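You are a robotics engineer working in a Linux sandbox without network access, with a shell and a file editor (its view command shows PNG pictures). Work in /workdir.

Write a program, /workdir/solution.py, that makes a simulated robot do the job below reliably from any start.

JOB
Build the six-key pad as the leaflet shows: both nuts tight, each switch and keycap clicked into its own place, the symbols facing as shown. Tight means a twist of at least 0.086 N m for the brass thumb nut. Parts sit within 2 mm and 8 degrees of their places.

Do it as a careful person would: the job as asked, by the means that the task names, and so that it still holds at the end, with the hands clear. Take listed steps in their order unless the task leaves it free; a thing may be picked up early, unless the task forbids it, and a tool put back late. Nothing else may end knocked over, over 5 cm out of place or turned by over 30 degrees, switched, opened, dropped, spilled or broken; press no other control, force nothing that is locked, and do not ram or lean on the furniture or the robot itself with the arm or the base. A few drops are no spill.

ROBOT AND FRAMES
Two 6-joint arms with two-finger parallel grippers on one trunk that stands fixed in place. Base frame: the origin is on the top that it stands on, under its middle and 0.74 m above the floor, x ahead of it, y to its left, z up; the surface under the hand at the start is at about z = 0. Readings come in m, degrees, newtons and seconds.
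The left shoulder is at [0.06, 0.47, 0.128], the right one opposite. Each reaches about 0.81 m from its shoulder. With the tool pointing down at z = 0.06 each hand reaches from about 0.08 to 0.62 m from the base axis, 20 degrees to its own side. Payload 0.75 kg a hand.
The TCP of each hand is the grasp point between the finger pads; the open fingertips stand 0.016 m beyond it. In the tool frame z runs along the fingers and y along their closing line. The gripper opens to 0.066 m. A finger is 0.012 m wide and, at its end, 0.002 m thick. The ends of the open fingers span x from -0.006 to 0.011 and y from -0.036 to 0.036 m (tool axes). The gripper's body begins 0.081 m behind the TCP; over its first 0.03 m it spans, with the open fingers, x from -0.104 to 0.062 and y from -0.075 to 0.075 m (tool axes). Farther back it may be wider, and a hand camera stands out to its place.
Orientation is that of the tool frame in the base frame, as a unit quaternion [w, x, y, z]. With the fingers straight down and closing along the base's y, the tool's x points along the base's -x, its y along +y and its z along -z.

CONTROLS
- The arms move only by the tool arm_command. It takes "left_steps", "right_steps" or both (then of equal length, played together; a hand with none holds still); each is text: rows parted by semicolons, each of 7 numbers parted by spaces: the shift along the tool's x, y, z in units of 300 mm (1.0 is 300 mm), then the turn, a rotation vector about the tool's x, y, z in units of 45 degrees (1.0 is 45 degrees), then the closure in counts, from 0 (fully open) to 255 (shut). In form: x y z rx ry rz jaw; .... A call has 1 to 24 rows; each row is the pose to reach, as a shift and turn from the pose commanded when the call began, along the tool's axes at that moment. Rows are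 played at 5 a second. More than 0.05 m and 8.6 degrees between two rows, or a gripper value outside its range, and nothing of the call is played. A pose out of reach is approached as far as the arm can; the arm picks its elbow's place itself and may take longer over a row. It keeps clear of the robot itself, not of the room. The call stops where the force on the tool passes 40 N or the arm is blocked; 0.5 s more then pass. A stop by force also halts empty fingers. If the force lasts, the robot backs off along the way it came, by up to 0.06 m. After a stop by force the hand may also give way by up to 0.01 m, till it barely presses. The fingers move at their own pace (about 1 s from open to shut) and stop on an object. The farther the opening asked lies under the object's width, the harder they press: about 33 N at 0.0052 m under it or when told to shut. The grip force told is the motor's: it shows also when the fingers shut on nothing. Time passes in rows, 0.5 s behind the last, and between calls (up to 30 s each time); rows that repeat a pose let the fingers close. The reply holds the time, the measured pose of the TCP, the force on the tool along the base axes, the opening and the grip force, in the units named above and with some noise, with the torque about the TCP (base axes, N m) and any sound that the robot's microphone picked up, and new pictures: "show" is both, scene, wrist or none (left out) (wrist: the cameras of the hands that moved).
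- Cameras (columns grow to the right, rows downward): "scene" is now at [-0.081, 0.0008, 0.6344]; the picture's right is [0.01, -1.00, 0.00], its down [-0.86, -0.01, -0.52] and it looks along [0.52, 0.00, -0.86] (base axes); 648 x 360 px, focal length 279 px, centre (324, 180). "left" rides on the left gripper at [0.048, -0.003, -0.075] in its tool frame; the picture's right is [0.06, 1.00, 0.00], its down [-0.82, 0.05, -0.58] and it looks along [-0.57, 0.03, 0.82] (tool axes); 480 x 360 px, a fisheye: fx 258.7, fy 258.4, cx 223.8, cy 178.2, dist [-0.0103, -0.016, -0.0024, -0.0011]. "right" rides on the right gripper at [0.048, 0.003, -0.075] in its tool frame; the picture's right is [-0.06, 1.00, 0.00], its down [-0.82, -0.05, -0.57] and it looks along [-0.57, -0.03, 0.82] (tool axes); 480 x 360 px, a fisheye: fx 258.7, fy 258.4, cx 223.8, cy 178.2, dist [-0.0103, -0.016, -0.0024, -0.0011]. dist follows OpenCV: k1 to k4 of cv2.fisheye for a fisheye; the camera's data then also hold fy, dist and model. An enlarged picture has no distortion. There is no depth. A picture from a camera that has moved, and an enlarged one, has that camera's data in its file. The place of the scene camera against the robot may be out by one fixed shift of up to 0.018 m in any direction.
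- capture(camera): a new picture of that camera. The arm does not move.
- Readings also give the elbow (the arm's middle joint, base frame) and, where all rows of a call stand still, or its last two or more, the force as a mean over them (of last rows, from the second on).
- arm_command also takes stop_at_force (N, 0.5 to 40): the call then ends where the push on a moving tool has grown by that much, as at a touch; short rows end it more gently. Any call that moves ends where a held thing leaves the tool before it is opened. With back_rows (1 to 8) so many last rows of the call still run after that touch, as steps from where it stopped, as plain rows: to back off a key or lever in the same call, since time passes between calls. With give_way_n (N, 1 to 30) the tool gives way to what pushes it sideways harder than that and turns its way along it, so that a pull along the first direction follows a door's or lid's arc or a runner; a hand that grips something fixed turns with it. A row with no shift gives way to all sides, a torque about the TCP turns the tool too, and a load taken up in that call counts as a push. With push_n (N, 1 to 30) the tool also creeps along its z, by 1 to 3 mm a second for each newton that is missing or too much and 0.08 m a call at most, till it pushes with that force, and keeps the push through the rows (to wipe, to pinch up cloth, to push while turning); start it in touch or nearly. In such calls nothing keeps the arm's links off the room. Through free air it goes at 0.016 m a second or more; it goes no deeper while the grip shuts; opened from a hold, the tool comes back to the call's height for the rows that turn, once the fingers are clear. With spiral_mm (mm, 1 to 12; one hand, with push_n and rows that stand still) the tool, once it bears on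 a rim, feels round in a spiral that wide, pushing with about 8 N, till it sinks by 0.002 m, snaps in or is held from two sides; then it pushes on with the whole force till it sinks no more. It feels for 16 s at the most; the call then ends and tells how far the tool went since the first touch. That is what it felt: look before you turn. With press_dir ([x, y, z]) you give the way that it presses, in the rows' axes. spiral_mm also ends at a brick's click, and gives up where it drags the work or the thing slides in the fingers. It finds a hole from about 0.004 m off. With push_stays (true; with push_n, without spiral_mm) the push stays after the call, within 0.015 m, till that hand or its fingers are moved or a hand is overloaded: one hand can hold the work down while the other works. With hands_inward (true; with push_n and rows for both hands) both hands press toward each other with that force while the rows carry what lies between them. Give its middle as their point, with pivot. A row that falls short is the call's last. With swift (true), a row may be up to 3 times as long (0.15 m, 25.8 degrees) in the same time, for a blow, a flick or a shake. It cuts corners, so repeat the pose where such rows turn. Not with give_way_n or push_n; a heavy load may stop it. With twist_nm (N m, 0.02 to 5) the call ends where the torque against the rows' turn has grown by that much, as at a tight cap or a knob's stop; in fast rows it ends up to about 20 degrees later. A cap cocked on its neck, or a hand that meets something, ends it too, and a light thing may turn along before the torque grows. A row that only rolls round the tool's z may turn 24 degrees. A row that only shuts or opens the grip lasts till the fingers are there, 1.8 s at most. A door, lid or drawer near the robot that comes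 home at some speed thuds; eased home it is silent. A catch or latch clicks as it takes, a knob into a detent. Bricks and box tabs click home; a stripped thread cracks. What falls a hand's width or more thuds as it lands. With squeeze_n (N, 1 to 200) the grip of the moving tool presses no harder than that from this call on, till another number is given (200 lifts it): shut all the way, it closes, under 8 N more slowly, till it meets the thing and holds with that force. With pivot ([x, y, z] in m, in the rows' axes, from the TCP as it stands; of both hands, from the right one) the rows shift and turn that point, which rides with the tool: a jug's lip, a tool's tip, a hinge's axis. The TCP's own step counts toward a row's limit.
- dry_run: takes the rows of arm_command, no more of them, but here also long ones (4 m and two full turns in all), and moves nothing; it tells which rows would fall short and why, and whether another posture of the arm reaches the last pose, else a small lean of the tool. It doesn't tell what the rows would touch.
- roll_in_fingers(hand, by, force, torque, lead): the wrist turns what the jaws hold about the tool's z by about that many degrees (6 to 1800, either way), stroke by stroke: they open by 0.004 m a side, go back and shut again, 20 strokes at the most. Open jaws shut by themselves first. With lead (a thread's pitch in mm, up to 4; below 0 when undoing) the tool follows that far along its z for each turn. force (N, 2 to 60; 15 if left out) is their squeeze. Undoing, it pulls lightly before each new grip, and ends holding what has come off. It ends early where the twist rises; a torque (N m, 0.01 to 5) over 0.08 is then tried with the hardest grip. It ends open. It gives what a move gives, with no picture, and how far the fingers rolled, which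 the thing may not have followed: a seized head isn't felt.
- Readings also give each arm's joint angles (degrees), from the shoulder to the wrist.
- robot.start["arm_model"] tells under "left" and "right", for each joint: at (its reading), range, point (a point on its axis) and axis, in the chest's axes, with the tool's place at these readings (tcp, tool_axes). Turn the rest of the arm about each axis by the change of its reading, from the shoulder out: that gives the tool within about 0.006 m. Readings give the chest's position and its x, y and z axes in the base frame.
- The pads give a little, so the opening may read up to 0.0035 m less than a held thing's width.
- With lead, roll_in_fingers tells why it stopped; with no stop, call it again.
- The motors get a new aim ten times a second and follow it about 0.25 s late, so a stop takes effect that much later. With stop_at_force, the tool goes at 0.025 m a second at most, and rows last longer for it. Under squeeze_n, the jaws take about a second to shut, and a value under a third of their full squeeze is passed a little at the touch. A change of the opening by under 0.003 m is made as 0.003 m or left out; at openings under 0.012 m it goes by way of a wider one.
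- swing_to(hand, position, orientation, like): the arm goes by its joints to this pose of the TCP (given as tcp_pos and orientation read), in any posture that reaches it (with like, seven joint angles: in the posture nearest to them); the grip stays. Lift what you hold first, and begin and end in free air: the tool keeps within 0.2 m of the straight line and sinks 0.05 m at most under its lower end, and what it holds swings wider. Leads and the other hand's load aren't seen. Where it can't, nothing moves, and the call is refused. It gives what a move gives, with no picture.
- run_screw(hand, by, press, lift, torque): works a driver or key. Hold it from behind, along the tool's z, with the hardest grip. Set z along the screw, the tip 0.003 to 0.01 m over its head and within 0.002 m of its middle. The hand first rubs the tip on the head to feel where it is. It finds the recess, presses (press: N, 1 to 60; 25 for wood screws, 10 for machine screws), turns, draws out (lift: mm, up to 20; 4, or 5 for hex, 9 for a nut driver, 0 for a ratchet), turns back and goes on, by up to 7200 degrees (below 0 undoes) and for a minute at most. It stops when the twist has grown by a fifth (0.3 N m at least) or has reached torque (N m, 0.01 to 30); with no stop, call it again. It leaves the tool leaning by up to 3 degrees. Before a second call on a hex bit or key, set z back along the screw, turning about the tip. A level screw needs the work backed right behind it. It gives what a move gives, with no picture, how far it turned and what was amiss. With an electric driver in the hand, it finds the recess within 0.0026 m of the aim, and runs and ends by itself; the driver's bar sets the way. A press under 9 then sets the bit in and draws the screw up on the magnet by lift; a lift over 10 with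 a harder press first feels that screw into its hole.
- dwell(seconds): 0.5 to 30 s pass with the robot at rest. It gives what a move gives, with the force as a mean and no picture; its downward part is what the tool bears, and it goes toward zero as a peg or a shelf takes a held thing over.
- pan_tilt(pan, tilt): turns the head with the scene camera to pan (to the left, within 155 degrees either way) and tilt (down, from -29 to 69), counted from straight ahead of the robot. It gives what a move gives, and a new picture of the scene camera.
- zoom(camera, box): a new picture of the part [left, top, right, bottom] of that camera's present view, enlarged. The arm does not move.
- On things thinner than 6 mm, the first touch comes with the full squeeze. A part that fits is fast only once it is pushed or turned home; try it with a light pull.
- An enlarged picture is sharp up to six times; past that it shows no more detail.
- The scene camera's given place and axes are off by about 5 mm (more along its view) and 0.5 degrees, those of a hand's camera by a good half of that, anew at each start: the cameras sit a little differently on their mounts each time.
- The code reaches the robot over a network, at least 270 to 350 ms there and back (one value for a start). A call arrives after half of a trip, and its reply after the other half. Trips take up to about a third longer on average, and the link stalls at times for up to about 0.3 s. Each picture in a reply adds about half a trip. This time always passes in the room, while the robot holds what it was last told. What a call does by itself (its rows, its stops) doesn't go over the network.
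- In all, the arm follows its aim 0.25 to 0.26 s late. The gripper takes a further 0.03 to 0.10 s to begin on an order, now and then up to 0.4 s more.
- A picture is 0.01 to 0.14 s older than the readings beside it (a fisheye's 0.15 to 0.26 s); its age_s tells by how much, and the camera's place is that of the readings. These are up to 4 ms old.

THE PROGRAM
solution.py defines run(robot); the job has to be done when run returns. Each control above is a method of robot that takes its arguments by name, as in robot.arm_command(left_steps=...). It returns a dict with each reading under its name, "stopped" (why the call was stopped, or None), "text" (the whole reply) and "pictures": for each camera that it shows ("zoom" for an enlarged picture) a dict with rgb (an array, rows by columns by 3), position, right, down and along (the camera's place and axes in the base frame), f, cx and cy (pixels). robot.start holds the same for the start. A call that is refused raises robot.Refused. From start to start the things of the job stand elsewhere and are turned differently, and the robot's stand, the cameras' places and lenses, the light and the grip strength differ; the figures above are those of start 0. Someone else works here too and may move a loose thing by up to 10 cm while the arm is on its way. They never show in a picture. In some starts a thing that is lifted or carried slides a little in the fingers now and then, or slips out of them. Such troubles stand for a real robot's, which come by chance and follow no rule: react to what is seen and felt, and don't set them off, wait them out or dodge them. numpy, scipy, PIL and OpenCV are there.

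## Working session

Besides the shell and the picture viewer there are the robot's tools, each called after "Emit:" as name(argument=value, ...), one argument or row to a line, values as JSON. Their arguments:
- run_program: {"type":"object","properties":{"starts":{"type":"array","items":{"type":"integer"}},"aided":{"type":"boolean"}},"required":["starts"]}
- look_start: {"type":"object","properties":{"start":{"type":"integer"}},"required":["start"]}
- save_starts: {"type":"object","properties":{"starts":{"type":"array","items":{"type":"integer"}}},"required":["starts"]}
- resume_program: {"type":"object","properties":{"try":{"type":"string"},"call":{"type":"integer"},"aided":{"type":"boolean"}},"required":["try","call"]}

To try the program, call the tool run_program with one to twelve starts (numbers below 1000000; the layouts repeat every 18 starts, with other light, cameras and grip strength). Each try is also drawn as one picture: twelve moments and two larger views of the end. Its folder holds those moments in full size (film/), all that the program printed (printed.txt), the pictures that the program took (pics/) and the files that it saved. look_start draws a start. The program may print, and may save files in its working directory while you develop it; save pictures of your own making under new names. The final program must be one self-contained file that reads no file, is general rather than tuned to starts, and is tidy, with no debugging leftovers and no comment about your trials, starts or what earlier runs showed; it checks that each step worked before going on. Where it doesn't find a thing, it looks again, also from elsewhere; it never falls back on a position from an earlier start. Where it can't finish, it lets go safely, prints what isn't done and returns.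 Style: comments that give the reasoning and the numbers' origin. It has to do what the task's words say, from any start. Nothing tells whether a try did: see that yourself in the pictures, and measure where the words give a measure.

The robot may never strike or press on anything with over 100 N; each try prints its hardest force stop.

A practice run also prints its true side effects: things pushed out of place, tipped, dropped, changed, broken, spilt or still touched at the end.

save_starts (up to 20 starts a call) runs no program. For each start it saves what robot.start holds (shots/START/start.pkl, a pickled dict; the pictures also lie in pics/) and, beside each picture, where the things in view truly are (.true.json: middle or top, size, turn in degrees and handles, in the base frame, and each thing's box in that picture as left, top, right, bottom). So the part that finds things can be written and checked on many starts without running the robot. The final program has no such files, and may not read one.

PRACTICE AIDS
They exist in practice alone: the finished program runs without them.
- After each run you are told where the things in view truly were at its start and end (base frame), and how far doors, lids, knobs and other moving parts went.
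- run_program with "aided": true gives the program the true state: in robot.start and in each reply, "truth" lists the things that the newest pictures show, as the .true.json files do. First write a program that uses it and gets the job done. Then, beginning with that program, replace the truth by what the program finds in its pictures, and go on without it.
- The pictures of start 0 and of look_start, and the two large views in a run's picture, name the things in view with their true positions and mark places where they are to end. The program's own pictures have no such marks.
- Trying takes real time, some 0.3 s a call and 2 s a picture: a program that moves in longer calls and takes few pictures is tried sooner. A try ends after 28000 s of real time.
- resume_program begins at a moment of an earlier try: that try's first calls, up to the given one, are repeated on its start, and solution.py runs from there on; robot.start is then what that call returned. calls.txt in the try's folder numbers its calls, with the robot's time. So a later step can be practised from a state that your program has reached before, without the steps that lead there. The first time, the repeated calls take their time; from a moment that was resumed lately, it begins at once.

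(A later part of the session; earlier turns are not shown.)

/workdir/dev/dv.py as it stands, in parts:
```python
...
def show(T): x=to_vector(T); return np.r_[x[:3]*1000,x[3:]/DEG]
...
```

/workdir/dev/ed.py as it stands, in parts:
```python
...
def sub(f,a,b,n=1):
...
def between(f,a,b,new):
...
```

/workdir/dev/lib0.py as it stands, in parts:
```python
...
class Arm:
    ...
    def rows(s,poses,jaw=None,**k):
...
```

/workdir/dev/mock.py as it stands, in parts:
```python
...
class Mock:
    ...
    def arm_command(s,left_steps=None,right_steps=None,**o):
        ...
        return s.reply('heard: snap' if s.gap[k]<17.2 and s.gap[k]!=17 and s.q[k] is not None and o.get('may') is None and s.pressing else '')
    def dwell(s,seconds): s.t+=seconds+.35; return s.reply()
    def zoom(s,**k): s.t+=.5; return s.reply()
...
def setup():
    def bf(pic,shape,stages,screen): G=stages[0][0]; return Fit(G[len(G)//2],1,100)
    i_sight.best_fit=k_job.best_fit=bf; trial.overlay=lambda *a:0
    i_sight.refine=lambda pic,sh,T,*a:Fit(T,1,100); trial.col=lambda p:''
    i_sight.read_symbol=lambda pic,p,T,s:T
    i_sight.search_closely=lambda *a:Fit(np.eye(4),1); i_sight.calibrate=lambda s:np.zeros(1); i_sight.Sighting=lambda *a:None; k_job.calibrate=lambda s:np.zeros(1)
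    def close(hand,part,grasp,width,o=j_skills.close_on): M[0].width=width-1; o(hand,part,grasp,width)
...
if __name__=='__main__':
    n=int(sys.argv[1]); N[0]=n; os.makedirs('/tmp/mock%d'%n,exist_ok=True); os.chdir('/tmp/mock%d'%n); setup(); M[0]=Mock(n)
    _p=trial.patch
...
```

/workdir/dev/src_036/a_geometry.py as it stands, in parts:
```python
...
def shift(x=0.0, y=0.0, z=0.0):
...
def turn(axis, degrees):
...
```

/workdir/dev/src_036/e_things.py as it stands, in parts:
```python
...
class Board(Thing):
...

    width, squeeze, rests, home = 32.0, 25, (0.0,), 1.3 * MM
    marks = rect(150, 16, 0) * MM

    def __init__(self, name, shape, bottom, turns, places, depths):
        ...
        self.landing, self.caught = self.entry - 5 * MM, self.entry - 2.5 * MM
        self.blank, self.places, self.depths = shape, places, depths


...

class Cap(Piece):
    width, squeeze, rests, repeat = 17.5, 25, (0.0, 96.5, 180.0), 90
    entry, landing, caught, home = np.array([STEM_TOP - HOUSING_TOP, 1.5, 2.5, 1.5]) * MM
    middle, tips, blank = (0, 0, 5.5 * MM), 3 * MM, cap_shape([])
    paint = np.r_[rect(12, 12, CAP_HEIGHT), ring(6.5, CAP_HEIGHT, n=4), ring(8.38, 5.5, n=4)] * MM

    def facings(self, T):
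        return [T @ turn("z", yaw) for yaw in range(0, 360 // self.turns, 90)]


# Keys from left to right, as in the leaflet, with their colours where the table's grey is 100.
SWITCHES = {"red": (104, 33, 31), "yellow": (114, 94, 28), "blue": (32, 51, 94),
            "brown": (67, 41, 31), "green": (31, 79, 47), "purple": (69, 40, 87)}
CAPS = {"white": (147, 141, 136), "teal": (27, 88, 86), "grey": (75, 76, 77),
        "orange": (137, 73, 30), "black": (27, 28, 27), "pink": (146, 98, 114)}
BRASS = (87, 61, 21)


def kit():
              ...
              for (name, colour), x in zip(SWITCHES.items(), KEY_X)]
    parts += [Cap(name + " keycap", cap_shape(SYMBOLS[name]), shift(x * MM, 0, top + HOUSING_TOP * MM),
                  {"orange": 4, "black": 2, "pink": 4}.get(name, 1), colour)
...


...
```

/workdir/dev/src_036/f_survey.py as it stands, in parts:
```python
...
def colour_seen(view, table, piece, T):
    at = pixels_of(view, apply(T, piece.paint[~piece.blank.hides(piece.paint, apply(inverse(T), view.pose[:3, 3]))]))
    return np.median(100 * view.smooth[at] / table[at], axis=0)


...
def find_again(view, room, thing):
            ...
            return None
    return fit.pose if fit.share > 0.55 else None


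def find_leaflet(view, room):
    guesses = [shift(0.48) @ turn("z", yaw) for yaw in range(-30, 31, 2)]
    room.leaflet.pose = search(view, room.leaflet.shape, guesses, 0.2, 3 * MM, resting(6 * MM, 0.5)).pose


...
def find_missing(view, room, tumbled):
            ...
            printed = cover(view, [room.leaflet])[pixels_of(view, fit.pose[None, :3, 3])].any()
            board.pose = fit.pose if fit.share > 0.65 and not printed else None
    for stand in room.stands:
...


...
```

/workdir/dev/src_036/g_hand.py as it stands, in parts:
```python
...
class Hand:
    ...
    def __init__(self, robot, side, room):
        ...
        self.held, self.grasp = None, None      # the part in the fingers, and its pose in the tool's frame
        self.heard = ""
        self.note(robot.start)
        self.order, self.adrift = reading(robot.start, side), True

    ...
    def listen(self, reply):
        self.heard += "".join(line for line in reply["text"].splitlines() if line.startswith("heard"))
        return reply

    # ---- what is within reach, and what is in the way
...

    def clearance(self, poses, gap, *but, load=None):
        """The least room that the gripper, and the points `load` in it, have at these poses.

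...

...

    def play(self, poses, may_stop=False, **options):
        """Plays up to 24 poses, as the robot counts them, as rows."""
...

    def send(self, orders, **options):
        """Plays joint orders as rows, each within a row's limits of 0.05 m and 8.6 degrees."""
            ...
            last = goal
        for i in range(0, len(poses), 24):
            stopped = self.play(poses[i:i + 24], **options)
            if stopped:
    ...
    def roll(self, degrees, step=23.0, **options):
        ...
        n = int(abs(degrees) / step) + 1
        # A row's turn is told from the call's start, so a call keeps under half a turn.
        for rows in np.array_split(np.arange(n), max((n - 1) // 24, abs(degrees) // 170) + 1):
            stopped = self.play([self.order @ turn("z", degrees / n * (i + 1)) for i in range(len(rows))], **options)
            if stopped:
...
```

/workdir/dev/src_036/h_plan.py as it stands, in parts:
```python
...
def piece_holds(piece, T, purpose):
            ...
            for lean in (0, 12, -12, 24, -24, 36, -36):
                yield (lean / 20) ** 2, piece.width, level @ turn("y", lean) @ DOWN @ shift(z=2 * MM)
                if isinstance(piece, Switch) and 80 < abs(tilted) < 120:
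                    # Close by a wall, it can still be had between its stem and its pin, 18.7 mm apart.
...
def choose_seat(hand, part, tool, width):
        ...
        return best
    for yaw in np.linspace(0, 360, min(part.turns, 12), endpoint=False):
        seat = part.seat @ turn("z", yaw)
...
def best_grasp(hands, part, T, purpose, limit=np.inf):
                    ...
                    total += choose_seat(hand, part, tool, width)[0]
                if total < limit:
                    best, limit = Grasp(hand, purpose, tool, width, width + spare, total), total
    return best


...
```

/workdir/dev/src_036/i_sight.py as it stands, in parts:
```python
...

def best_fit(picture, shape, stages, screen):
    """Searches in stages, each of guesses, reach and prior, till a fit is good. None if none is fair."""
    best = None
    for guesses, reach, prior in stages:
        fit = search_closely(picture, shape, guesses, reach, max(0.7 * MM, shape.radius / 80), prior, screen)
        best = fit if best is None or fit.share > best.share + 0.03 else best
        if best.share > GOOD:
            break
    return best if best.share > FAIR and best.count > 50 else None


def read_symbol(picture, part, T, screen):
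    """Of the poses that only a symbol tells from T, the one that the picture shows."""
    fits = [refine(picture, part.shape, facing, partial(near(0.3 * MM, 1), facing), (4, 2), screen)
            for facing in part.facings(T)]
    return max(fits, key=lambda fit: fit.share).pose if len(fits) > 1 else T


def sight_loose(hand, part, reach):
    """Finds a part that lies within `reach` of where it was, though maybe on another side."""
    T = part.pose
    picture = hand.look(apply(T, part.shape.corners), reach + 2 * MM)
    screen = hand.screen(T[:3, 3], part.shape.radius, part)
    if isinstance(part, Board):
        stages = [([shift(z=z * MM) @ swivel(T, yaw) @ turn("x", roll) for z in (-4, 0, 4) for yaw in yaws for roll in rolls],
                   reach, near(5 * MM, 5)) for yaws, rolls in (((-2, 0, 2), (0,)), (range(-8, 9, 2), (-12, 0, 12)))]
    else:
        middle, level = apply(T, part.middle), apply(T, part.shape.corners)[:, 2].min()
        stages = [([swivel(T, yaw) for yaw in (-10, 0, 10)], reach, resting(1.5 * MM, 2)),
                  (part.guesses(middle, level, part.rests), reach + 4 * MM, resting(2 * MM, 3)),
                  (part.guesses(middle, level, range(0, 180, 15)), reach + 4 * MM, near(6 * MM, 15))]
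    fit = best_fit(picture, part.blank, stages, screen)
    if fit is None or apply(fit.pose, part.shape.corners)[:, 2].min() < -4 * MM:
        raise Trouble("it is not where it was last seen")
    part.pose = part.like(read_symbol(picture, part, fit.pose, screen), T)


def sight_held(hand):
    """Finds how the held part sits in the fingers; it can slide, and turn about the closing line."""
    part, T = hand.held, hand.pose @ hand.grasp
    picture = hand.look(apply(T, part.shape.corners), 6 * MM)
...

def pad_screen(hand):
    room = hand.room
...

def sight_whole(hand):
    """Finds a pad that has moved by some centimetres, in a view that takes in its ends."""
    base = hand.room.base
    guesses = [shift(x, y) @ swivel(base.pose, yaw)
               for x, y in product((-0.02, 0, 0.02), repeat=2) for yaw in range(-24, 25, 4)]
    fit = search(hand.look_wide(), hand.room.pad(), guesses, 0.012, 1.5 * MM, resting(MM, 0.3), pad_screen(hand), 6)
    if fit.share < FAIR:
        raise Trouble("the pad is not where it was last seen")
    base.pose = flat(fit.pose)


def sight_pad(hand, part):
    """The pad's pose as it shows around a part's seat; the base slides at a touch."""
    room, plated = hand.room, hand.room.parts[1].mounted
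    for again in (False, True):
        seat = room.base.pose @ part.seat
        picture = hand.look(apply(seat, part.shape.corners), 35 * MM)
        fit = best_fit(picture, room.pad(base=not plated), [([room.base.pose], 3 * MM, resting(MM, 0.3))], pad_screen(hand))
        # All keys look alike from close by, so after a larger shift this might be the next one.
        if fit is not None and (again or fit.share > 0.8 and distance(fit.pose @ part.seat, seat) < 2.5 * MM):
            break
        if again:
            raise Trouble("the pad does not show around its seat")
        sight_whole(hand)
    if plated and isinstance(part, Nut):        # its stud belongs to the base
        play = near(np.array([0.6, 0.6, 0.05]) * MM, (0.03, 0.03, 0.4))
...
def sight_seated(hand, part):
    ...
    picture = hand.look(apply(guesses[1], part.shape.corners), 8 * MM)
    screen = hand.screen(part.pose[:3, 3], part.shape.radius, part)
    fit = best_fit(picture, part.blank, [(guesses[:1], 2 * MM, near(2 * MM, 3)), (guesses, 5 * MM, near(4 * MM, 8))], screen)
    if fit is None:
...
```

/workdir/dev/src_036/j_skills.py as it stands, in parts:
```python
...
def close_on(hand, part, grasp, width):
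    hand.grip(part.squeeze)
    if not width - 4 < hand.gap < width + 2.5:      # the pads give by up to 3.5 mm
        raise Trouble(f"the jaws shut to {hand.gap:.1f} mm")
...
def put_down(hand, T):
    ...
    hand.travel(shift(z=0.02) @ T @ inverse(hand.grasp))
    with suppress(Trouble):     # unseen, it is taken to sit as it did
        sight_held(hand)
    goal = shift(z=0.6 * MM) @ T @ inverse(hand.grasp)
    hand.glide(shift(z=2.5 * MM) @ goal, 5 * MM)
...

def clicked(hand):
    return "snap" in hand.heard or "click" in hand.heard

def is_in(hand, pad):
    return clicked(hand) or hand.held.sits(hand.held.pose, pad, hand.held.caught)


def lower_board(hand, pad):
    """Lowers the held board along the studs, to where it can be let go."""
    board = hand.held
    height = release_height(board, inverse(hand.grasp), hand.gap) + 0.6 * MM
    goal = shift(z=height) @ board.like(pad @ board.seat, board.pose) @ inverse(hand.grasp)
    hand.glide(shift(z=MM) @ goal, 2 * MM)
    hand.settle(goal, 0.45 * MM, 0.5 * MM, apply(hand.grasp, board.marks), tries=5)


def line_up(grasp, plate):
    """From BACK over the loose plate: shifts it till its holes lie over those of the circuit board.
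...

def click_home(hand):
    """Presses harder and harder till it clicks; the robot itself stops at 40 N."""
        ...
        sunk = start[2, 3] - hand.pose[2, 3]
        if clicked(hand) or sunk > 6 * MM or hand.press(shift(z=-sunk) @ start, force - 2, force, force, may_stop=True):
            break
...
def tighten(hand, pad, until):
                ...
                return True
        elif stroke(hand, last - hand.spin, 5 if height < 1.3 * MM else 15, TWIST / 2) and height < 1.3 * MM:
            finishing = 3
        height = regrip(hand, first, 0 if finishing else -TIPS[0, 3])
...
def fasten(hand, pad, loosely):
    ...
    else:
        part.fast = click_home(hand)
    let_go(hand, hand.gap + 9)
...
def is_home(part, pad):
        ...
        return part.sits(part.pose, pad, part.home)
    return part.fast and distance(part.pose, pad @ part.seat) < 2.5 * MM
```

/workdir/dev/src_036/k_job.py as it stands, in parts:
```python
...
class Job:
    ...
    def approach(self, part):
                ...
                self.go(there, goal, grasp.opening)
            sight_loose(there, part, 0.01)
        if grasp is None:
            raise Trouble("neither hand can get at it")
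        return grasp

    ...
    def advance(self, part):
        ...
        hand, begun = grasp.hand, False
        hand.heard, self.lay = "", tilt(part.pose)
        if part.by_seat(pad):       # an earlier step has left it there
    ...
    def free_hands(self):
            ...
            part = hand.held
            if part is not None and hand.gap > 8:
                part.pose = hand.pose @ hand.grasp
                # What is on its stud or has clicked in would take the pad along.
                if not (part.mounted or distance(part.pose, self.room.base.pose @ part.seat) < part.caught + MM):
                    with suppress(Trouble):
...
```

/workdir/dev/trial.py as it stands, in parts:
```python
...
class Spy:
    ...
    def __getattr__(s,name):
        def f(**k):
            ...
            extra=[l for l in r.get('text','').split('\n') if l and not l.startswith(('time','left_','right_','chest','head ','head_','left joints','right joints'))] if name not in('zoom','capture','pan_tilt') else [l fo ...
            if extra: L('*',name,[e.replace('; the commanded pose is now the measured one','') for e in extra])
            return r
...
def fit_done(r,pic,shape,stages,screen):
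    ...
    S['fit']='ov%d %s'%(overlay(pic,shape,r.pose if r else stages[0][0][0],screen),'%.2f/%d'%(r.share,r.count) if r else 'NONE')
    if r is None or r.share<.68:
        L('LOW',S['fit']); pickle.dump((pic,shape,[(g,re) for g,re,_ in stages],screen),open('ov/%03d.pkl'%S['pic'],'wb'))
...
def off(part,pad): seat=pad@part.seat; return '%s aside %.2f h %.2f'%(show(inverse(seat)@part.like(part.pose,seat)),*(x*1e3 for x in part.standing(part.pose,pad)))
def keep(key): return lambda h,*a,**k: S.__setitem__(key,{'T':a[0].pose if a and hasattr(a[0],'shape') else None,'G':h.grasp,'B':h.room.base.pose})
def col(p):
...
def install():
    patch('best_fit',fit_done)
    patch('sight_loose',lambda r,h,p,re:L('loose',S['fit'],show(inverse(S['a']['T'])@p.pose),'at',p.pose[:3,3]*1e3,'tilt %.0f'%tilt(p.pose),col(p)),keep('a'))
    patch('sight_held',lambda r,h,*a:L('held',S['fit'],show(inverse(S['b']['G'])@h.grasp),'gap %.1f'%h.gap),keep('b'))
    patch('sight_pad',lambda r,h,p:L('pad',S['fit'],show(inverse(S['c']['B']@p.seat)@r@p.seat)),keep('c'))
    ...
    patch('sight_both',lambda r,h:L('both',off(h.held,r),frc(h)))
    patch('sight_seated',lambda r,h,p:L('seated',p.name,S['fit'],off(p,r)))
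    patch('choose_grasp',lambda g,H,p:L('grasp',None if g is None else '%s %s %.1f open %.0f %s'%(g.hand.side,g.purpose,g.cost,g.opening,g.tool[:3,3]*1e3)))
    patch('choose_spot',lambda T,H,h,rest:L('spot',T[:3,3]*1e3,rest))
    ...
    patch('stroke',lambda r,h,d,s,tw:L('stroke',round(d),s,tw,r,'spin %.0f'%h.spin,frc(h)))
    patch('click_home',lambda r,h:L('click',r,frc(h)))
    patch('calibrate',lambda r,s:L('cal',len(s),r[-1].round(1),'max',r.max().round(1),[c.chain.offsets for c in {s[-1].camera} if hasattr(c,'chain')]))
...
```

```bash
cd /workdir; grep -n "=====\|seated\|PRINT\|both\|press\|heard" runs/036_start105/trace.txt | cut -c1-190 | head -70; python - <<'E'
import pickle
for t in pickle.load(open('runs/036_start105/truth_end.pkl','rb'))[:3]: print(t)
E
```

```text
39:[  80  140.8] ===== circuit board cpu 30
48:[  94  181.6] PRINT The circuit board: stopped in row 4 (left hand): the held thing left the tool; the commanded pose is now the measured one.
52:[ 108  189.6] ===== circuit board cpu 36
64:[ 128  228.4]   both [ 2.31  0.23 24.08 -0.01 -0.36 -0.15] aside 2.37 h 24.56 F[0.6, -0.3, 2.0] Tz-0.01 gap30.9
67:[ 132  233.0]   both [ 0.17  0.24 14.37 -0.04 -0.03 -0.19] aside 0.53 h 14.42 F[0.9, -1.1, 1.8] Tz0.01 gap30.9
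71:[ 138  240.7]   both [-0.46 -0.2   5.89 -0.1   0.15  0.08] aside 0.56 h 6.10 F[-0.3, -0.7, 2.4] Tz0.00 gap30.9
74:[ 148  253.2]   seated circuit board ov13 0.95/313 [-0.16 -0.16 -0.42 -0.07 -0.22 -0.14] aside 0.38 h -0.13
75:[ 148  253.2] ===== switch plate cpu 43
88:[ 171  292.4]   both [-2.5  -3.88 21.47 -0.49  0.19  0.14] aside 4.78 h 21.80 F[-0.3, 0.9, 1.4] Tz-0.04 gap31.6
91:[ 175  296.9]   both [-0.11 -2.38 14.17 -0.46  0.01  0.04] aside 2.44 h 14.24 F[-0.5, 0.4, 0.4] Tz0.02 gap31.6
95:[ 198  325.1]   both [ 0.42 -0.55  4.54 -0.   -0.16 -0.02] aside 0.71 h 4.75 F[0.6, -0.2, 2.4] Tz0.03 gap31.6
98:[ 214  344.3]   seated switch plate ov24 1.00/362 [ 0.33 -0.58  0.17  0.16 -0.87  0.02] aside 0.69 h 1.33
99:[ 214  344.3] PRINT The switch plate: it is not home.
103:[ 227  353.5] ===== switch plate cpu 51
116:[ 250  392.7]   both [ 0.19  0.97 20.85  0.04  0.18 -0.1 ] aside 1.12 h 21.09 F[-2.5, 7.1, -0.1] Tz-0.02 gap31.6
119:[ 254  397.2]   both [-0.62  0.33 13.21 -0.08  0.16  0.28] aside 0.97 h 13.42 F[0.5, -0.3, 1.0] Tz-0.01 gap31.6
123:[ 264  409.9]   both [-0.56  0.52  4.81  0.08 -0.34 -0.02] aside 0.78 h 5.26 F[1.2, -1.2, 2.5] Tz0.04 gap31.6
126:[ 278  426.9]   seated switch plate ov36 0.96/395 [ 0.39 -0.07  0.6   0.17 -0.91 -0.09] aside 0.44 h 1.81
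127:[ 278  426.9] PRINT The switch plate: it is not home.
131:[ 291  436.2] ===== switch plate cpu 61
144:[ 312  473.5]   both [ 0.56  1.39 22.16 -0.02  0.3  -0.14] aside 1.68 h 22.56 F[-3.2, 7.0, -0.9] Tz0.00 gap31.6
147:[ 316  477.8]   both [-0.35  0.79 14.08  0.02 -0.09 -0.14] aside 1.05 h 14.21 F[2.3, -3.3, 0.7] Tz-0.01 gap31.6
151:[ 336  502.7]   both [ 0.64  0.84  9.94  0.02 -0.11  0.  ] aside 1.05 h 10.09 F[-1.3, 1.8, 11.7] Tz-0.02 gap31.6
154:[ 340  507.2]   both [-0.08 -0.15 12.24 -0.16  0.58 -0.04] aside 0.21 h 13.02 F[0.1, -1.5, -4.2] Tz0.03 gap31.6
158:[ 352  522.3]   both [-0.55 -0.06  4.03 -0.28  0.37 -0.22] aside 0.68 h 4.56 F[0.3, -0.3, 0.9] Tz-0.02 gap31.6
161:[ 364  536.9]   seated switch plate ov52 0.96/404 [ 0.08  0.49  0.72  0.06 -0.91 -0.01] aside 0.51 h 1.92
162:[ 364  536.9] PRINT The switch plate: it is not home.
166:[ 377  545.8] ===== switch plate cpu 73
179:[ 396  580.6]   both [ 2.6   0.82 22.15 -0.03 -0.04 -0.08] aside 2.77 h 22.21 F[-1.3, 5.0, -0.8] Tz0.05 gap31.6
182:[ 400  585.2]   both [ 0.26  0.22 15.63 -0.07 -0.08 -0.08] aside 0.42 h 15.74 F[2.2, -4.9, 0.7] Tz0.01 gap31.6
186:[ 422  612.2]   both [ 0.22  0.44  5.26 -0.12 -0.36 -0.04] aside 0.54 h 5.75 F[0.3, -1.0, 2.2] Tz-0.01 gap31.6
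189:[ 436  629.2]   seated switch plate ov64 0.95/403 [-0.41 -0.04  0.62  0.12 -0.96 -0.07] aside 0.45 h 1.90
190:[ 436  629.2] PRINT The switch plate: it is not home.
194:[ 449  638.4] ===== switch plate cpu 83
207:[ 468  672.9]   both [ 0.38 -0.23 22.41 -0.07 -0.03 -0.06] aside 0.50 h 22.46 F[-2.3, 4.3, -0.3] Tz-0.02 gap31.6
210:[ 472  677.5]   both [-0.94  0.1  14.23  0.06  0.01 -0.08] aside 0.97 h 14.25 F[0.2, -1.5, 2.0] Tz-0.04 gap31.6
214:[ 488  697.3]   both [ 0.35 -0.29  5.09 -0.19  0.06 -0.03] aside 0.48 h 5.20 F[0.3, -0.1, 1.5] Tz-0.01 gap31.6
217:[ 498  709.5]   seated switch plate ov76 0.95/402 [-0.11 -0.42  0.77  0.14 -1.05 -0.06] aside 0.51 h 2.16
218:[ 498  709.5] PRINT The switch plate: it is not home.
222:[ 511  718.8] ===== switch plate cpu 93
235:[ 532  755.8]   both [ 0.2   0.03 20.8  -0.01  0.16 -0.1 ] aside 0.27 h 21.01 F[-2.6, 6.1, -0.4] Tz-0.02 gap31.6
238:[ 536  760.2]   both [-0.15 -0.4  11.75 -0.17  0.38 -0.08] aside 0.53 h 12.27 F[-0.8, 0.4, 2.2] Tz0.00 gap31.6
242:[ 546  772.8]   both [-0.21 -0.29  5.27 -0.17  0.17 -0.14] aside 0.53 h 5.52 F[-0.2, -0.3, 1.5] Tz-0.02 gap31.6
245:[ 556  785.1]   seated switch plate ov88 0.95/398 [-0.07  0.26  0.76  0.11 -1.05 -0.05] aside 0.33 h 2.16
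246:[ 556  785.1] PRINT The switch plate: it is not home.
250:[ 569  794.1] ===== switch plate cpu 102
263:[ 588  828.8]   both [ 0.55  0.57 20.72 -0.01  0.26 -0.06] aside 0.85 h 21.06 F[-2.9, 7.5, -0.4] Tz0.00 gap31.6
266:[ 592  833.2]   both [ 0.45 -0.57 14.42 -0.22 -0.3  -0.04] aside 0.77 h 14.84 F[0.7, -2.0, 1.8] Tz0.01 gap31.6
270:[ 604  848.5]   both [-0.55  0.47  5.   -0.12  0.3  -0.09] aside 0.82 h 5.41 F[0.5, 1.0, 0.7] Tz0.00 gap31.6
273:[ 618  865.5]   seated switch plate ov100 0.96/402 [ 0.04  0.27  0.84  0.09 -1.09 -0.07] aside 0.38 h 2.29
274:[ 618  865.5] PRINT The switch plate: it is not home.
278:[ 631  874.7] PRINT gave up the switch plate cannot be fitted
{'name': 'keypad base', 'centre': [0.265, 0.011, 0.016], 'size': [0.19, 0.084, 0.031], 'yaw': -88.0, 'tilt': 0, 'foot_top_z': [0.0, 0.031]}
{'name': 'keypad circuit board', 'centre': [0.275, 0.011, 0.022], 'size': [0.17, 0.05, 0.005], 'yaw': -89.0, 'tilt': 1, 'foot_top_z': [0.018, 0.026]}
{'name': 'switch plate', 'centre': [0.265, 0.011, 0.024], 'size': [0.17, 0.032, 0.005], 'yaw': -88.0, 'tilt': 1, 'foot_top_z': [0.02, 0.028]}
```

```bash
cd /workdir; cat runs/03*/trace.txt | grep -o "heard[^'\"]*" | sed 's/[0-9.]\+/N/g' | sort | uniq -c | sort -rn | head; cd dev; python - <<'E'
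from ed import *
f='../src/e_things.py'
sub(f,'''        self.blank, self.places, self.depths = shape, places, depths
''','''        self.places, self.depths = places, depths
        # The plate looks the same end for end, yet takes switches only one way round. So it is
        # followed from how the kit is laid out, with the boards' fronts toward the robot.
        self.heading = turn("z", -90)
''')
between(f,'class Cap(Piece)','# Keys from left','''class Cap(Piece):
    width, squeeze, rests, repeat = 17.5, 25, (0.0, 96.5, 180.0), 90
    entry, landing, caught, home = np.array([STEM_TOP - HOUSING_TOP, 1.5, 2.5, 1.5]) * MM
    middle, tips, blank = (0, 0, 5.5 * MM), 3 * MM, cap_shape()
    paint = np.r_[rect(12, 12, CAP_HEIGHT), ring(6.5, CAP_HEIGHT, n=4), ring(8.38, 5.5, n=4)] * MM
    face = np.array([(x, y, CAP_HEIGHT + 0.1) for x, y in product(np.linspace(-6, 6, 30), repeat=2)]) * MM

    def __init__(self, name, symbol, seat, turns, colour):
        super().__init__(name, cap_shape(symbol), seat, turns, colour)
        self.ink = np.array([any(cv2.pointPolygonTest(outline[:, :2].astype(np.float32), (x, y), False) > 0
                                 for outline in symbol) for x, y, _ in self.face / MM])

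    def facings(self, T):
        return [T @ turn("z", yaw) for yaw in range(0, 360 // self.turns, 90)]


''')
sub(f,'cap_shape(SYMBOLS[name]), shift','SYMBOLS[name], shift')

f='../src/f_survey.py'
sub(f,'''    at = pixels_of(view, apply(T, piece.paint[~piece.blank.hides(piece.paint, apply(inverse(T), view.pose[:3, 3]))]))
''','''    hidden = piece.blank.hides(piece.paint, apply(inverse(T), view.pose[:3, 3]))
    at = pixels_of(view, apply(T, piece.paint[~hidden | hidden.all()]))
''')
sub(f,'''    return fit.pose if fit.share > 0.55 else None


def find_leaflet''','''    if fit.share < 0.55:
        return None
    return fit.pose if thing in room.parts else flat(fit.pose)


def find_leaflet''')
sub(f,'board.pose = fit.pose if fit.share > 0.65 and not printed else None','board.pose = board.like(fit.pose, board.heading) if fit.share > 0.65 and not printed else None')

f='../src/g_hand.py'
sub(f,'''        self.heard = ""
''','')
sub(f,'''        self.heard += "".join(line for line in reply["text"].splitlines() if line.startswith("heard"))
        return reply
''','''        heard = "".join(line for line in reply["text"].splitlines() if line.startswith("heard"))
        if isinstance(self.held, (Switch, Cap)) and ("snap" in heard or "click" in heard):
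            self.held.fast = True
        return reply
''')
sub(f,'''    def clearance(self, poses''','''    def allows(self, goal, gap):
        """Whether the robot would go to a pose, with 3 mm to spare: it gives the arm's own foot a wide berth."""
        inward = (self.shoulder - goal[:3, 3]) * (1, 1, 0)
        if np.linalg.norm(inward) > 0.22:
            return True
        q = self.joints(shift(*unit(inward) * 3 * MM) @ goal)
        return q is not None and "short" not in self.robot.dry_run(**self.rows([self.told.tool(q)], gap))["text"]

    def clearance(self, poses''')
between(f,'    def play(self','    def send','''    def rows(self, poses, gap):
        """The argument that orders these poses, as the robot counts them, at an opening of `gap` mm."""
        closure = round(255 * (1 - gap / FULL_GAP))
        steps = [to_vector(inverse(self.order) @ T) / ((0.3,) * 3 + (45 * DEG,) * 3) for T in poses]
        return {self.side + "_steps": ";".join(" ".join(f"{v:.6f}" for v in step) + f" {closure}" for step in steps)}

    def play(self, poses, may_stop=False, **options):
        reply = self.note(self.robot.arm_command(**self.rows(poses, self.opening), **options))
        self.order = poses[-1]
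        if reply["stopped"] or "push_n" in options or "out of reach" in reply["text"]:
            self.order, self.adrift = reading(reply, self.side), True
        if reply["stopped"] and not may_stop:
            raise Trouble(reply["stopped"])
        return reply["stopped"]

''')
sub(f,'''        for i in range(0, len(poses), 24):
            stopped = self.play(poses[i:i + 24], **options)''','''        # A row's turn is told from the call's start, so a call keeps under half a turn.
        for i in range(0, len(poses), 21):
            stopped = self.play(poses[i:i + 21], **options)''')
sub(f,'''        # A row's turn is told from the call's start, so a call keeps under half a turn.
        for rows in''','''        for rows in''')

f='../src/h_plan.py'
sub(f,'''                yield (lean / 20) ** 2, piece.width, level @ turn("y", lean) @ DOWN @ shift(z=2 * MM)
''','''                # Close by the arm's foot the hand can hardly turn, and may have to take a piece by its corners.
                for askew in (0,) if round_ else (0, 15, -15, 28, -28):
                    yield ((lean / 20) ** 2 + abs(askew) / 2.5, piece.width * (1 + abs(askew) / 75),
                           level @ turn("z", askew) @ turn("y", lean) @ DOWN @ shift(z=2 * MM))
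''')
sub(f,'''    for yaw in np.linspace(0, 360, min(part.turns, 12), endpoint=False):''','''    for yaw in np.linspace(0, 360, 1 if isinstance(part, Board) else min(part.turns, 12), endpoint=False):''')
sub(f,'''                if total < limit:
                    best, limit = Grasp''','''                if total < limit:
                    if not hand.allows(T @ tool, width + spare):
                        break
                    best, limit = Grasp''')

f='../src/i_sight.py'
between(f,'def best_fit','def pad_screen','''def best_fit(picture, shape, stages, screen):
    """Searches in stages, each of guesses, reach and prior, till a fit is good. None if none is fair."""
    best = None
    for guesses, reach, prior in stages:
        fit = search_closely(picture, shape, guesses, reach, max(0.45 * MM, shape.radius / 80), prior, screen,
                             min(3 + len(guesses) // 8, 16))
        if best is None or fit.share > min(best.share + 0.08, GOOD):
            best = fit
        if best.share > GOOD:
            break
    return best if best.share > FAIR and best.count > 25 else None


def symbol_match(picture, cap, T, screen):
    """How well the shades on a cap's top follow its symbol: over 0.9 for the right facing, else under 0.65."""
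    points, eye = apply(T, cap.face), picture.pose[:3, 3]
    seen = picture.inside(picture.project(points)) & ~screen.hides(points, eye)
    if seen.mean() < 0.6 or unit(eye - points[0]) @ T[:3, 2] < 0.2:
        return 0.0
    shade, ink = picture.smooth[pixels_of(picture, points[seen])].mean(1), cap.ink[seen]
    return abs(unit(shade - shade.mean()) @ unit(ink - ink.mean()))


def find_part(picture, part, known, stages, screen):
    """A part's pose, or None. Where no symbol tells how it is turned, it is taken to be about as `known`."""
    fit = best_fit(picture, part.shape, [([facing for T in guesses for facing in part.facings(T)], reach, prior)
                                         for guesses, reach, prior in stages], screen)
    if fit is None:
        return None
    facings = sorted((part.like(T, known) for T in part.facings(fit.pose)), key=partial(angle, known))
    return max(facings, key=lambda T: max(0.75, symbol_match(picture, part, T, screen))) if facings[1:] else facings[0]


def sight_loose(hand, part, reach):
    """Finds a part that lies within `reach` of where it was, though maybe on another side."""
    T = part.pose
    picture = hand.look(apply(T, part.shape.corners), reach + 2 * MM)
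    if isinstance(part, Board):
        stages = [([shift(z=z * MM) @ swivel(T, yaw) @ turn("x", roll) for z in (-4, 0, 4) for yaw in yaws for roll in rolls],
                   reach, near(5 * MM, 5)) for yaws, rolls in (((-2, 0, 2), (0,)), (range(-8, 9, 2), (-12, 0, 12)))]
    else:
        middle, level = apply(T, part.middle), max(0.0, apply(T, part.shape.corners)[:, 2].min())
        stages = [([swivel(T, yaw) for yaw in (-7, 0, 7)], reach, resting(1.5 * MM, 2)),
                  (part.guesses(middle, level, part.rests), reach + 4 * MM, resting(2 * MM, 3)),
                  (part.guesses(middle, level, range(0, 180, 15)), reach + 4 * MM, near(6 * MM, 15))]
    found = find_part(picture, part, T, stages, hand.screen(T[:3, 3], part.shape.radius, part))
    if found is None or apply(found, part.shape.corners)[:, 2].min() < -4 * MM:
        raise Trouble("it is not where it was last seen")
    part.pose = found


def sight_held(hand):
    """Finds how the held part sits in the fingers: it can slide, tip about the closing line, or square up."""
    part, T = hand.held, hand.pose @ hand.grasp
    picture = hand.look(apply(T, part.shape.corners), 6 * MM)
    step = 3 if isinstance(part, Board) else 6

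    def tipped(steps):
        return [hand.pose @ shift(z=-2 * MM) @ turn("y", step * i) @ shift(z=2 * MM) @ hand.grasp for i in steps]

    stages = [(tipped((-1, 0, 1)), 3 * MM, near(3 * MM, 8)),
              (tipped(range(-12, 13)) + [swivel(T, step * i) for i in range(-5, 6)], 8 * MM, near(5 * MM, 12))]
    found = find_part(picture, part, T, stages, hand.screen(T[:3, 3], part.shape.radius, part))
    if found is None:
        raise Trouble("it does not show between the fingers")
    part.pose, hand.grasp = found, inverse(hand.pose) @ found


''')
between(f,'def sight_whole','    if plated and isinstance(part, Nut)','''def sight_whole(hand):
    """Looks for a pad that may have moved by some centimetres, in a view that takes in its ends."""
    base = hand.room.base
    guesses = [shift(x, y) @ swivel(base.pose, yaw)
               for x, y in product((-0.02, 0, 0.02), repeat=2) for yaw in range(-24, 25, 4)]
    fit = search(hand.look_wide(), hand.room.pad(), guesses, 0.012, 1.5 * MM, resting(MM, 0.3), pad_screen(hand), 6)
    if fit.share > GOOD:
        base.pose = flat(fit.pose)


def sight_pad(hand, part):
    """The pad's pose as it shows around a part's seat; the base slides at a touch."""
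    room, plated = hand.room, hand.room.parts[1].mounted
    for again in (False, True):
        seat = room.base.pose @ part.seat
        picture = hand.look(apply(seat, part.shape.corners), 35 * MM)
        fit = best_fit(picture, room.pad(base=not plated), [([room.base.pose], 3 * MM, resting(MM, 0.3))], pad_screen(hand))
        # All keys look alike from close by, so after a larger shift this might be the next one.
        if fit is not None and (again or fit.share > 0.8 * plated and distance(fit.pose @ part.seat, seat) < 2.5 * MM):
            break
        if again:
            raise Trouble("the pad does not show around its seat")
        sight_whole(hand)
''')
between(f,'    screen = hand.screen(part.pose[:3, 3], part.shape.radius, part)\n    fit = best_fit(picture, part.blank, [(guesses[:1]',None,'''    found = find_part(picture, part, guesses[0], [(guesses[:1], 2 * MM, near(2 * MM, 3)), (guesses, 5 * MM, near(4 * MM, 8))],
                      hand.screen(part.pose[:3, 3], part.shape.radius, part))
    if found is None:
        raise Trouble("it does not show at its seat")
    part.pose = found
    return pad
''')

f='../src/j_skills.py'
sub(f,'if not width - 4 < hand.gap < width + 2.5:','if not part.width - 4 < hand.gap < width + 2.5:')
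between(f,'def clicked','def lower_board','''def is_in(hand, pad):
    return hand.held.fast or hand.held.sits(hand.held.pose, pad, hand.held.caught)


''')
sub(f,'''board.like(pad @ board.seat, board.pose) @ inverse(hand.grasp)''','''pad @ board.seat @ inverse(hand.grasp)''')
sub(f,'''    height = release_height(board, inverse(hand.grasp), hand.gap) + 0.6 * MM
    goal = shift(z=height) @''','''    height = release_height(board, inverse(hand.grasp), hand.gap)
    goal = shift(z=height + 0.6 * MM) @''')
sub(f,'''apply(hand.grasp, board.marks), tries=5)
''','''apply(hand.grasp, board.marks), tries=5)
    if height == 0:     # a board can hang on a stud
        hand.press(shift(z=-0.6 * MM) @ goal, 2, 5, 5)
''')
sub(f,'if clicked(hand) or sunk','if hand.held.fast or sunk')
sub(f,'''            break
    return clicked(hand)
''','''            break
''')
sub(f,'part.fast = click_home(hand)','click_home(hand)')
sub(f,'''    return part.fast and distance(part.pose, pad @ part.seat) < 2.5 * MM''','''    seat = pad @ part.seat
    return part.fast and distance(part.pose, seat) < 2.5 * MM and angle(part.like(part.pose, seat), seat) < 15''')
sub(f,'''        elif stroke(hand, last - hand.spin, 5 if height < 1.3 * MM else 15, TWIST / 2) and height < 1.3 * MM:
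            finishing = 3''','''        elif stroke(hand, last - hand.spin, 5 if height < 1.3 * MM else 15, TWIST / 2) and height < 3 * MM:
            finishing = 3 if height < 1.3 * MM else 1''')
sub('../src/e_things.py','width, squeeze, rests, home = 32.0, 25, (0.0,), 1.3 * MM','width, squeeze, rests, home = 32.0, 25, (0.0,), 2.6 * MM      # the nuts draw it down the rest of the way')

f='../src/k_job.py'
sub(f,'''        hand.heard, self.lay = "", tilt(part.pose)''','''        self.lay = tilt(part.pose)''')
sub(f,'''        find_leaflet(view, room)
        pad = room.base.pose''','''        find_leaflet(view, room)
        for board in room.parts[:2]:
            board.heading = board.heading if board.pose is None else board.pose
        pad = room.base.pose''')
sub(f,'''            sight_loose(there, part, 0.01)
        if grasp is None:
            raise Trouble("neither hand can get at it")
''','''            before = part.pose
            sight_loose(there, part, 0.01)
        if grasp is None:
            raise Trouble("neither hand can get at it")
        if angle(before, part.pose) > 15:
            raise Trouble("it shows differently from each side")
''')
sub(f,'''            if part is not None and hand.gap > 8:
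                part.pose = hand.pose @ hand.grasp
''','''            if part is not None:
                part.pose = hand.pose @ hand.grasp
            if part is not None and hand.gap > 8:
''')
sub(f,'if not (part.mounted or distance(','if not (part.fast or distance(')
E
grep -n "heard\|clicked\|\.blank\|read_symbol" ../src/*.py | cut -c1-150
```

```text
     31 heard: snap
      1 heard: thud
../src/e_things.py:19:        self.fast = False       # it has clicked in, or has been screwed tight
../src/e_things.py:137:    parts += [Nut(side + " thumb nut", Nut.blank, shift(x * MM, 0, top), 360, BRASS)
../src/e_things.py:139:    parts += [Switch(name + " switch", Switch.blank, shift(x * MM, 0, top), 4, colour)
../src/f_survey.py:118:    hidden = piece.blank.hides(piece.paint, apply(inverse(T), view.pose[:3, 3]))
../src/f_survey.py:148:                fit = search(patch, piece.blank, guesses, 12 * MM, 0.8 * MM, resting(MM, 1.5), screen)
../src/g_hand.py:63:        heard = "".join(line for line in reply["text"].splitlines() if line.startswith("heard"))
../src/g_hand.py:64:        if isinstance(self.held, (Switch, Cap)) and ("snap" in heard or "click" in heard):
../src/k_job.py:185:                # What is on its stud or has clicked in would take the pad along.
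```

```bash
cd /workdir/dev; python - <<'E'
from ed import *
f='../src/j_skills.py'
sub(f,'''    if height == 0:     # a board can hang on a stud
        hand.press(shift(z=-0.6 * MM) @ goal, 2, 5, 5)''','''    if height < 0.5 * MM:       # a board can hang on a stud
        hand.press(shift(z=-height - 0.6 * MM) @ goal, 2, 5, 5)''')
f='../src/k_job.py'
sub(f,'''                with suppress(Trouble):
                    self.survey()
''','''                if mishaps[part] % 3 == 0 and isinstance(part, Piece):     # it may not lie as it seemed to
                    part.pose = None
                with suppress(Trouble):
                    self.survey()
''')
f='trial.py'
between(f,'    if r is None or r.share<.68:','def frc','''    if r is None or r.share<.68: L('LOW',S['fit'])
    p=copy.copy(pic); p.rgb=p.smooth=None
    pickle.dump((S['n'],p,shape,[(g,re) for g,re,_ in stages[:2]],screen,r),open('ov/%03d.pkl'%S['pic'],'wb'))
''')
sub(f,"lambda r,h:L('click',r,frc(h)))","lambda r,h:L('click',h.held.fast,frc(h)))")
sub(f,"S['fit'],off(p,r)))\n    patch('choose_grasp'","S['fit'],off(p,r),true(p) if isinstance(p,Board) else ''))\n    patch('symbol_match',lambda r,*a:S.setdefault('sym',[]).append(round(float(r),2)))\n    patch('choose_grasp'")
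sub(f,"def keep(key)","def true(p): return [(t['name'][-5:],t['centre'],t['yaw'],t['tilt']) for t in S.get('now',[]) if t['name'] in('keypad base','keypad circuit board','switch plate')]\ndef keep(key)")
sub(f,"""'gap %.1f'%h.gap),keep('b'))""","""'gap %.1f'%h.gap,S.pop('sym','')),keep('b'))""")
sub(f,"""col(p)),keep('a'))""","""col(p),S.pop('sym','')),keep('a'))""")
sub(f,"""            if extra: L(""","""            if name=='dry_run': S['dry']=S.get('dry',0)+1; extra=[]
            if extra: L(""")
sub(f,"g.tool[:3,3]*1e3)))","g.tool[:3,3]*1e3),'dry %d'%S.pop('dry') if 'dry' in S else ''))")
f='mock.py'
sub(f,"    i_sight.read_symbol=lambda pic,p,T,s:T\n","    i_sight.symbol_match=k_job.symbol_match=lambda *a:0\n")
sub(f,"    def dwell(","    def dry_run(s,**k): return {'text':'every row is in reach'}\n    def dwell(")
sub(f,"def bf(pic,shape,stages,screen): G=stages[0][0]; return Fit(G[len(G)//2],1,100)","def bf(pic,shape,stages,screen): G=stages[0][0]; return Fit(G[len(G)//3 if len(G)%3==0 and len(G)<13 else len(G)//2],1,100)")
E
for n in 100 102; do OMP_NUM_THREADS=1 python mock.py $n & done; wait
```

```text
left 8 right 4  for T in guesses for facing in part.facings(T)], reach, prior)
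                                         for guesses, reach, prior in stages], screen)
  File "/workdir/dev/trial.py", line 37, in f
    if after: after(r,*a,**k)
              ~~~~~^^^^^^^^^^
  File "/workdir/dev/trial.py", line 60, in fit_done
    pickle.dump((S['n'],p,shape,[(g,re) for g,re,_ in stages[:2]],screen,r),open('ov/%03d.pkl'%S['pic'],'wb'))
                                                                            ~~~~^^^^^^^^^^^^^^^^^^^^^^^^^^^^^
FileNotFoundError: [Errno 2] No such file or directory: 'ov/000.pkl'

sim 87 s, real 2 s, cpu 2 s, calls 47
left 8 right 8  for T in guesses for facing in part.facings(T)], reach, prior)
                                         for guesses, reach, prior in stages], screen)
  File "/workdir/dev/trial.py", line 37, in f
    if after: after(r,*a,**k)
              ~~~~~^^^^^^^^^^
  File "/workdir/dev/trial.py", line 60, in fit_done
    pickle.dump((S['n'],p,shape,[(g,re) for g,re,_ in stages[:2]],screen,r),open('ov/%03d.pkl'%S['pic'],'wb'))
                                                                            ~~~~^^^^^^^^^^^^^^^^^^^^^^^^^^^^^
FileNotFoundError: [Errno 2] No such file or directory: 'ov/000.pkl'

sim 117 s, real 2 s, cpu 3 s, calls 62
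```

```bash
cd /workdir/dev; sed -i "s/os.chdir('\/tmp\/mock%d'%n); setup()/os.chdir('\/tmp\/mock%d'%n); os.makedirs('ov',exist_ok=True); setup()/" mock.py; for n in 100 102; do OMP_NUM_THREADS=1 python mock.py $n & done; wait
cat > c5.py <<'E'
from l2 import *
from i_sight import *
K={p.name.split()[0]:p for p in kit()[10:]}
for f in sorted(glob.glob('/workdir/runs/036_start*/ov/*.pkl')):
    pic,sh,st,screen=pickle.load(open(f,'rb'))
    if len(sh.edges)!=12: continue
    n=int(f[-7:-4]); name=None
    for l in open(f[:-10]+'trace.txt'):
        if '=====' in l: name=l.split('=====')[1].split()[0]
        if 'LOW ov%d '%n in l: break
    p=K[name]; G=st[0][0]; T0=G[len(G)//2]
    fit=best_fit(pic,p.shape,[([F for T in G for F in p.facings(T)],st[0][1],near(3*MM,8))],screen)
    print(f[23:26],n,name,None if fit is None else ('%.2f'%fit.share,show(inverse(T0)@fit.pose).round(1),[round(float(symbol_match(pic,p,F,screen)),2) for F in p.facings(fit.pose)]))
E
python c5.py
```

```text
left 8 right 8 done 102 sim 1758 s, real 69 s, cpu 69 s, calls 1329
left 8 right 4 done 100 sim 1724 s, real 72 s, cpu 72 s, calls 1275
101 128 black ('0.69', array([-0.7, -0.1,  0.7,  0.5,  0.8, -0. ]), [0.9, 0.1])
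101 133 black ('0.71', array([-0.1,  0. ,  0.1,  0.1,  0.5,  0.1]), [0.92, 0.12])
106 43 grey ('0.80', array([ 0.3,  0.2,  0.6, -0.1,  0.1, -0.6]), [0.97, 0.25, 0.36, 0.21])
106 97 black ('0.72', array([-0.2, -0.2,  0.3,  0.4,  0.5,  0.2]), [0.9, 0.14])
106 98 black ('0.75', array([-0.2,  0.1,  0.2,  0.3,  0.6,  0.1]), [0.91, 0.14])
106 100 black ('0.68', array([-0.2,  0.1,  0.2,  0.2,  0.7,  0.1]), [0.92, 0.14])
106 101 black ('0.66', array([-0.3,  0.1,  0.3,  0.3,  0.9,  0.1]), [0.93, 0.12])
106 104 black ('0.68', array([-0.8, -0.2, -0.1, -0. ,  0.7,  0.3]), [0.93, 0.12])
106 107 black ('0.70', array([-0.2,  0.1,  0.3,  0.3,  0.7,  0.1]), [0.92, 0.13])
106 110 black ('0.69', array([-0.2,  0.1,  0.1,  0.3,  0.9,  0.1]), [0.93, 0.13])
108 100 teal ('0.78', array([  0. ,  -0. ,  -0. ,   0.1,  -0.1, -90. ]), [0.98, 0.65, 0.56, 0.61])
108 129 grey ('0.77', array([ 0.4, -1.1,  0.9,  0.1, -0.3, -0.4]), [0.98, 0.21, 0.35, 0.22])
108 130 grey ('0.74', array([ 0.3, -0.1,  0.2, -0.1, -0.5,  0.1]), [0.99, 0.23, 0.33, 0.23])
108 162 orange ('0.84', array([ 0. , -0. , -0.1,  0.2, -0.3, -0. ]), [0.98])
108 164 orange ('0.84', array([-0.1, -4.6,  0.9, -5.2,  0.7,  0.1]), [0.95])
108 172 orange ('0.80', array([-0.2, -4.8,  0.5, -4.5,  0.8, -0.3]), [0.95])
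114 61 white ('0.81', array([-0.3, -1. , -4.2, -7.1,  0.4, -0.2]), [0.96, 0.24, 0.3, 0.25])
114 100 teal ('0.85', array([ -0.1,   0. ,   0.3,   0.1,  -0. , -90. ]), [0.98, 0.63, 0.55, 0.63])
114 108 teal ('0.83', array([ -0.1,  -0. ,   0. ,  -0.2,   0. , -90. ]), [0.98, 0.63, 0.55, 0.63])
114 112 teal ('0.85', array([ -0. ,   0. ,   0.1,   0. ,  -0.1, -90. ]), [0.98, 0.63, 0.55, 0.64])
114 116 teal ('0.87', array([  0. ,  -0. ,  -0.1,  -0. ,  -0.1, -90. ]), [0.98, 0.63, 0.55, 0.63])
114 144 grey ('0.74', array([-1.4, -0.5,  0.4,  0.1,  0.4, -0.5]), [0.98, 0.22, 0.35, 0.22])
114 145 grey ('0.67', array([-0.1,  0.1,  0.1,  0.2,  0.5,  0. ]), [0.98, 0.22, 0.33, 0.21])
114 154 grey ('0.90', array([-0.6,  0.2, -0.1,  0.1,  0.4,  0.2]), [0.98, 0.23, 0.33, 0.24])
117 90 black ('0.72', array([-0.1,  0.1, -0.1,  0.5,  0.1, -0.1]), [0.93, 0.13])
117 94 black ('0.71', array([-0.2,  0.1, -0.1,  0.7,  1. , -0.2]), [0.93, 0.14])
117 97 black None
117 106 black ('0.74', array([ 0.1,  0. ,  0.1,  0.3, -0. , -0.1]), [0.93, 0.16])
```

```bash
cd /workdir; cp -r src dev/src_039; cat > solution.py <<'E'
import sys; sys.path.insert(0,'/workdir/dev')
import trial
def run(robot):
    trial.main(robot,limit=3900,most=14)
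E
df -h /workdir | tail -1; du -sh runs
```

```text
/dev/vda        252G  5.2G   76G   7% /
3.1G	runs
```

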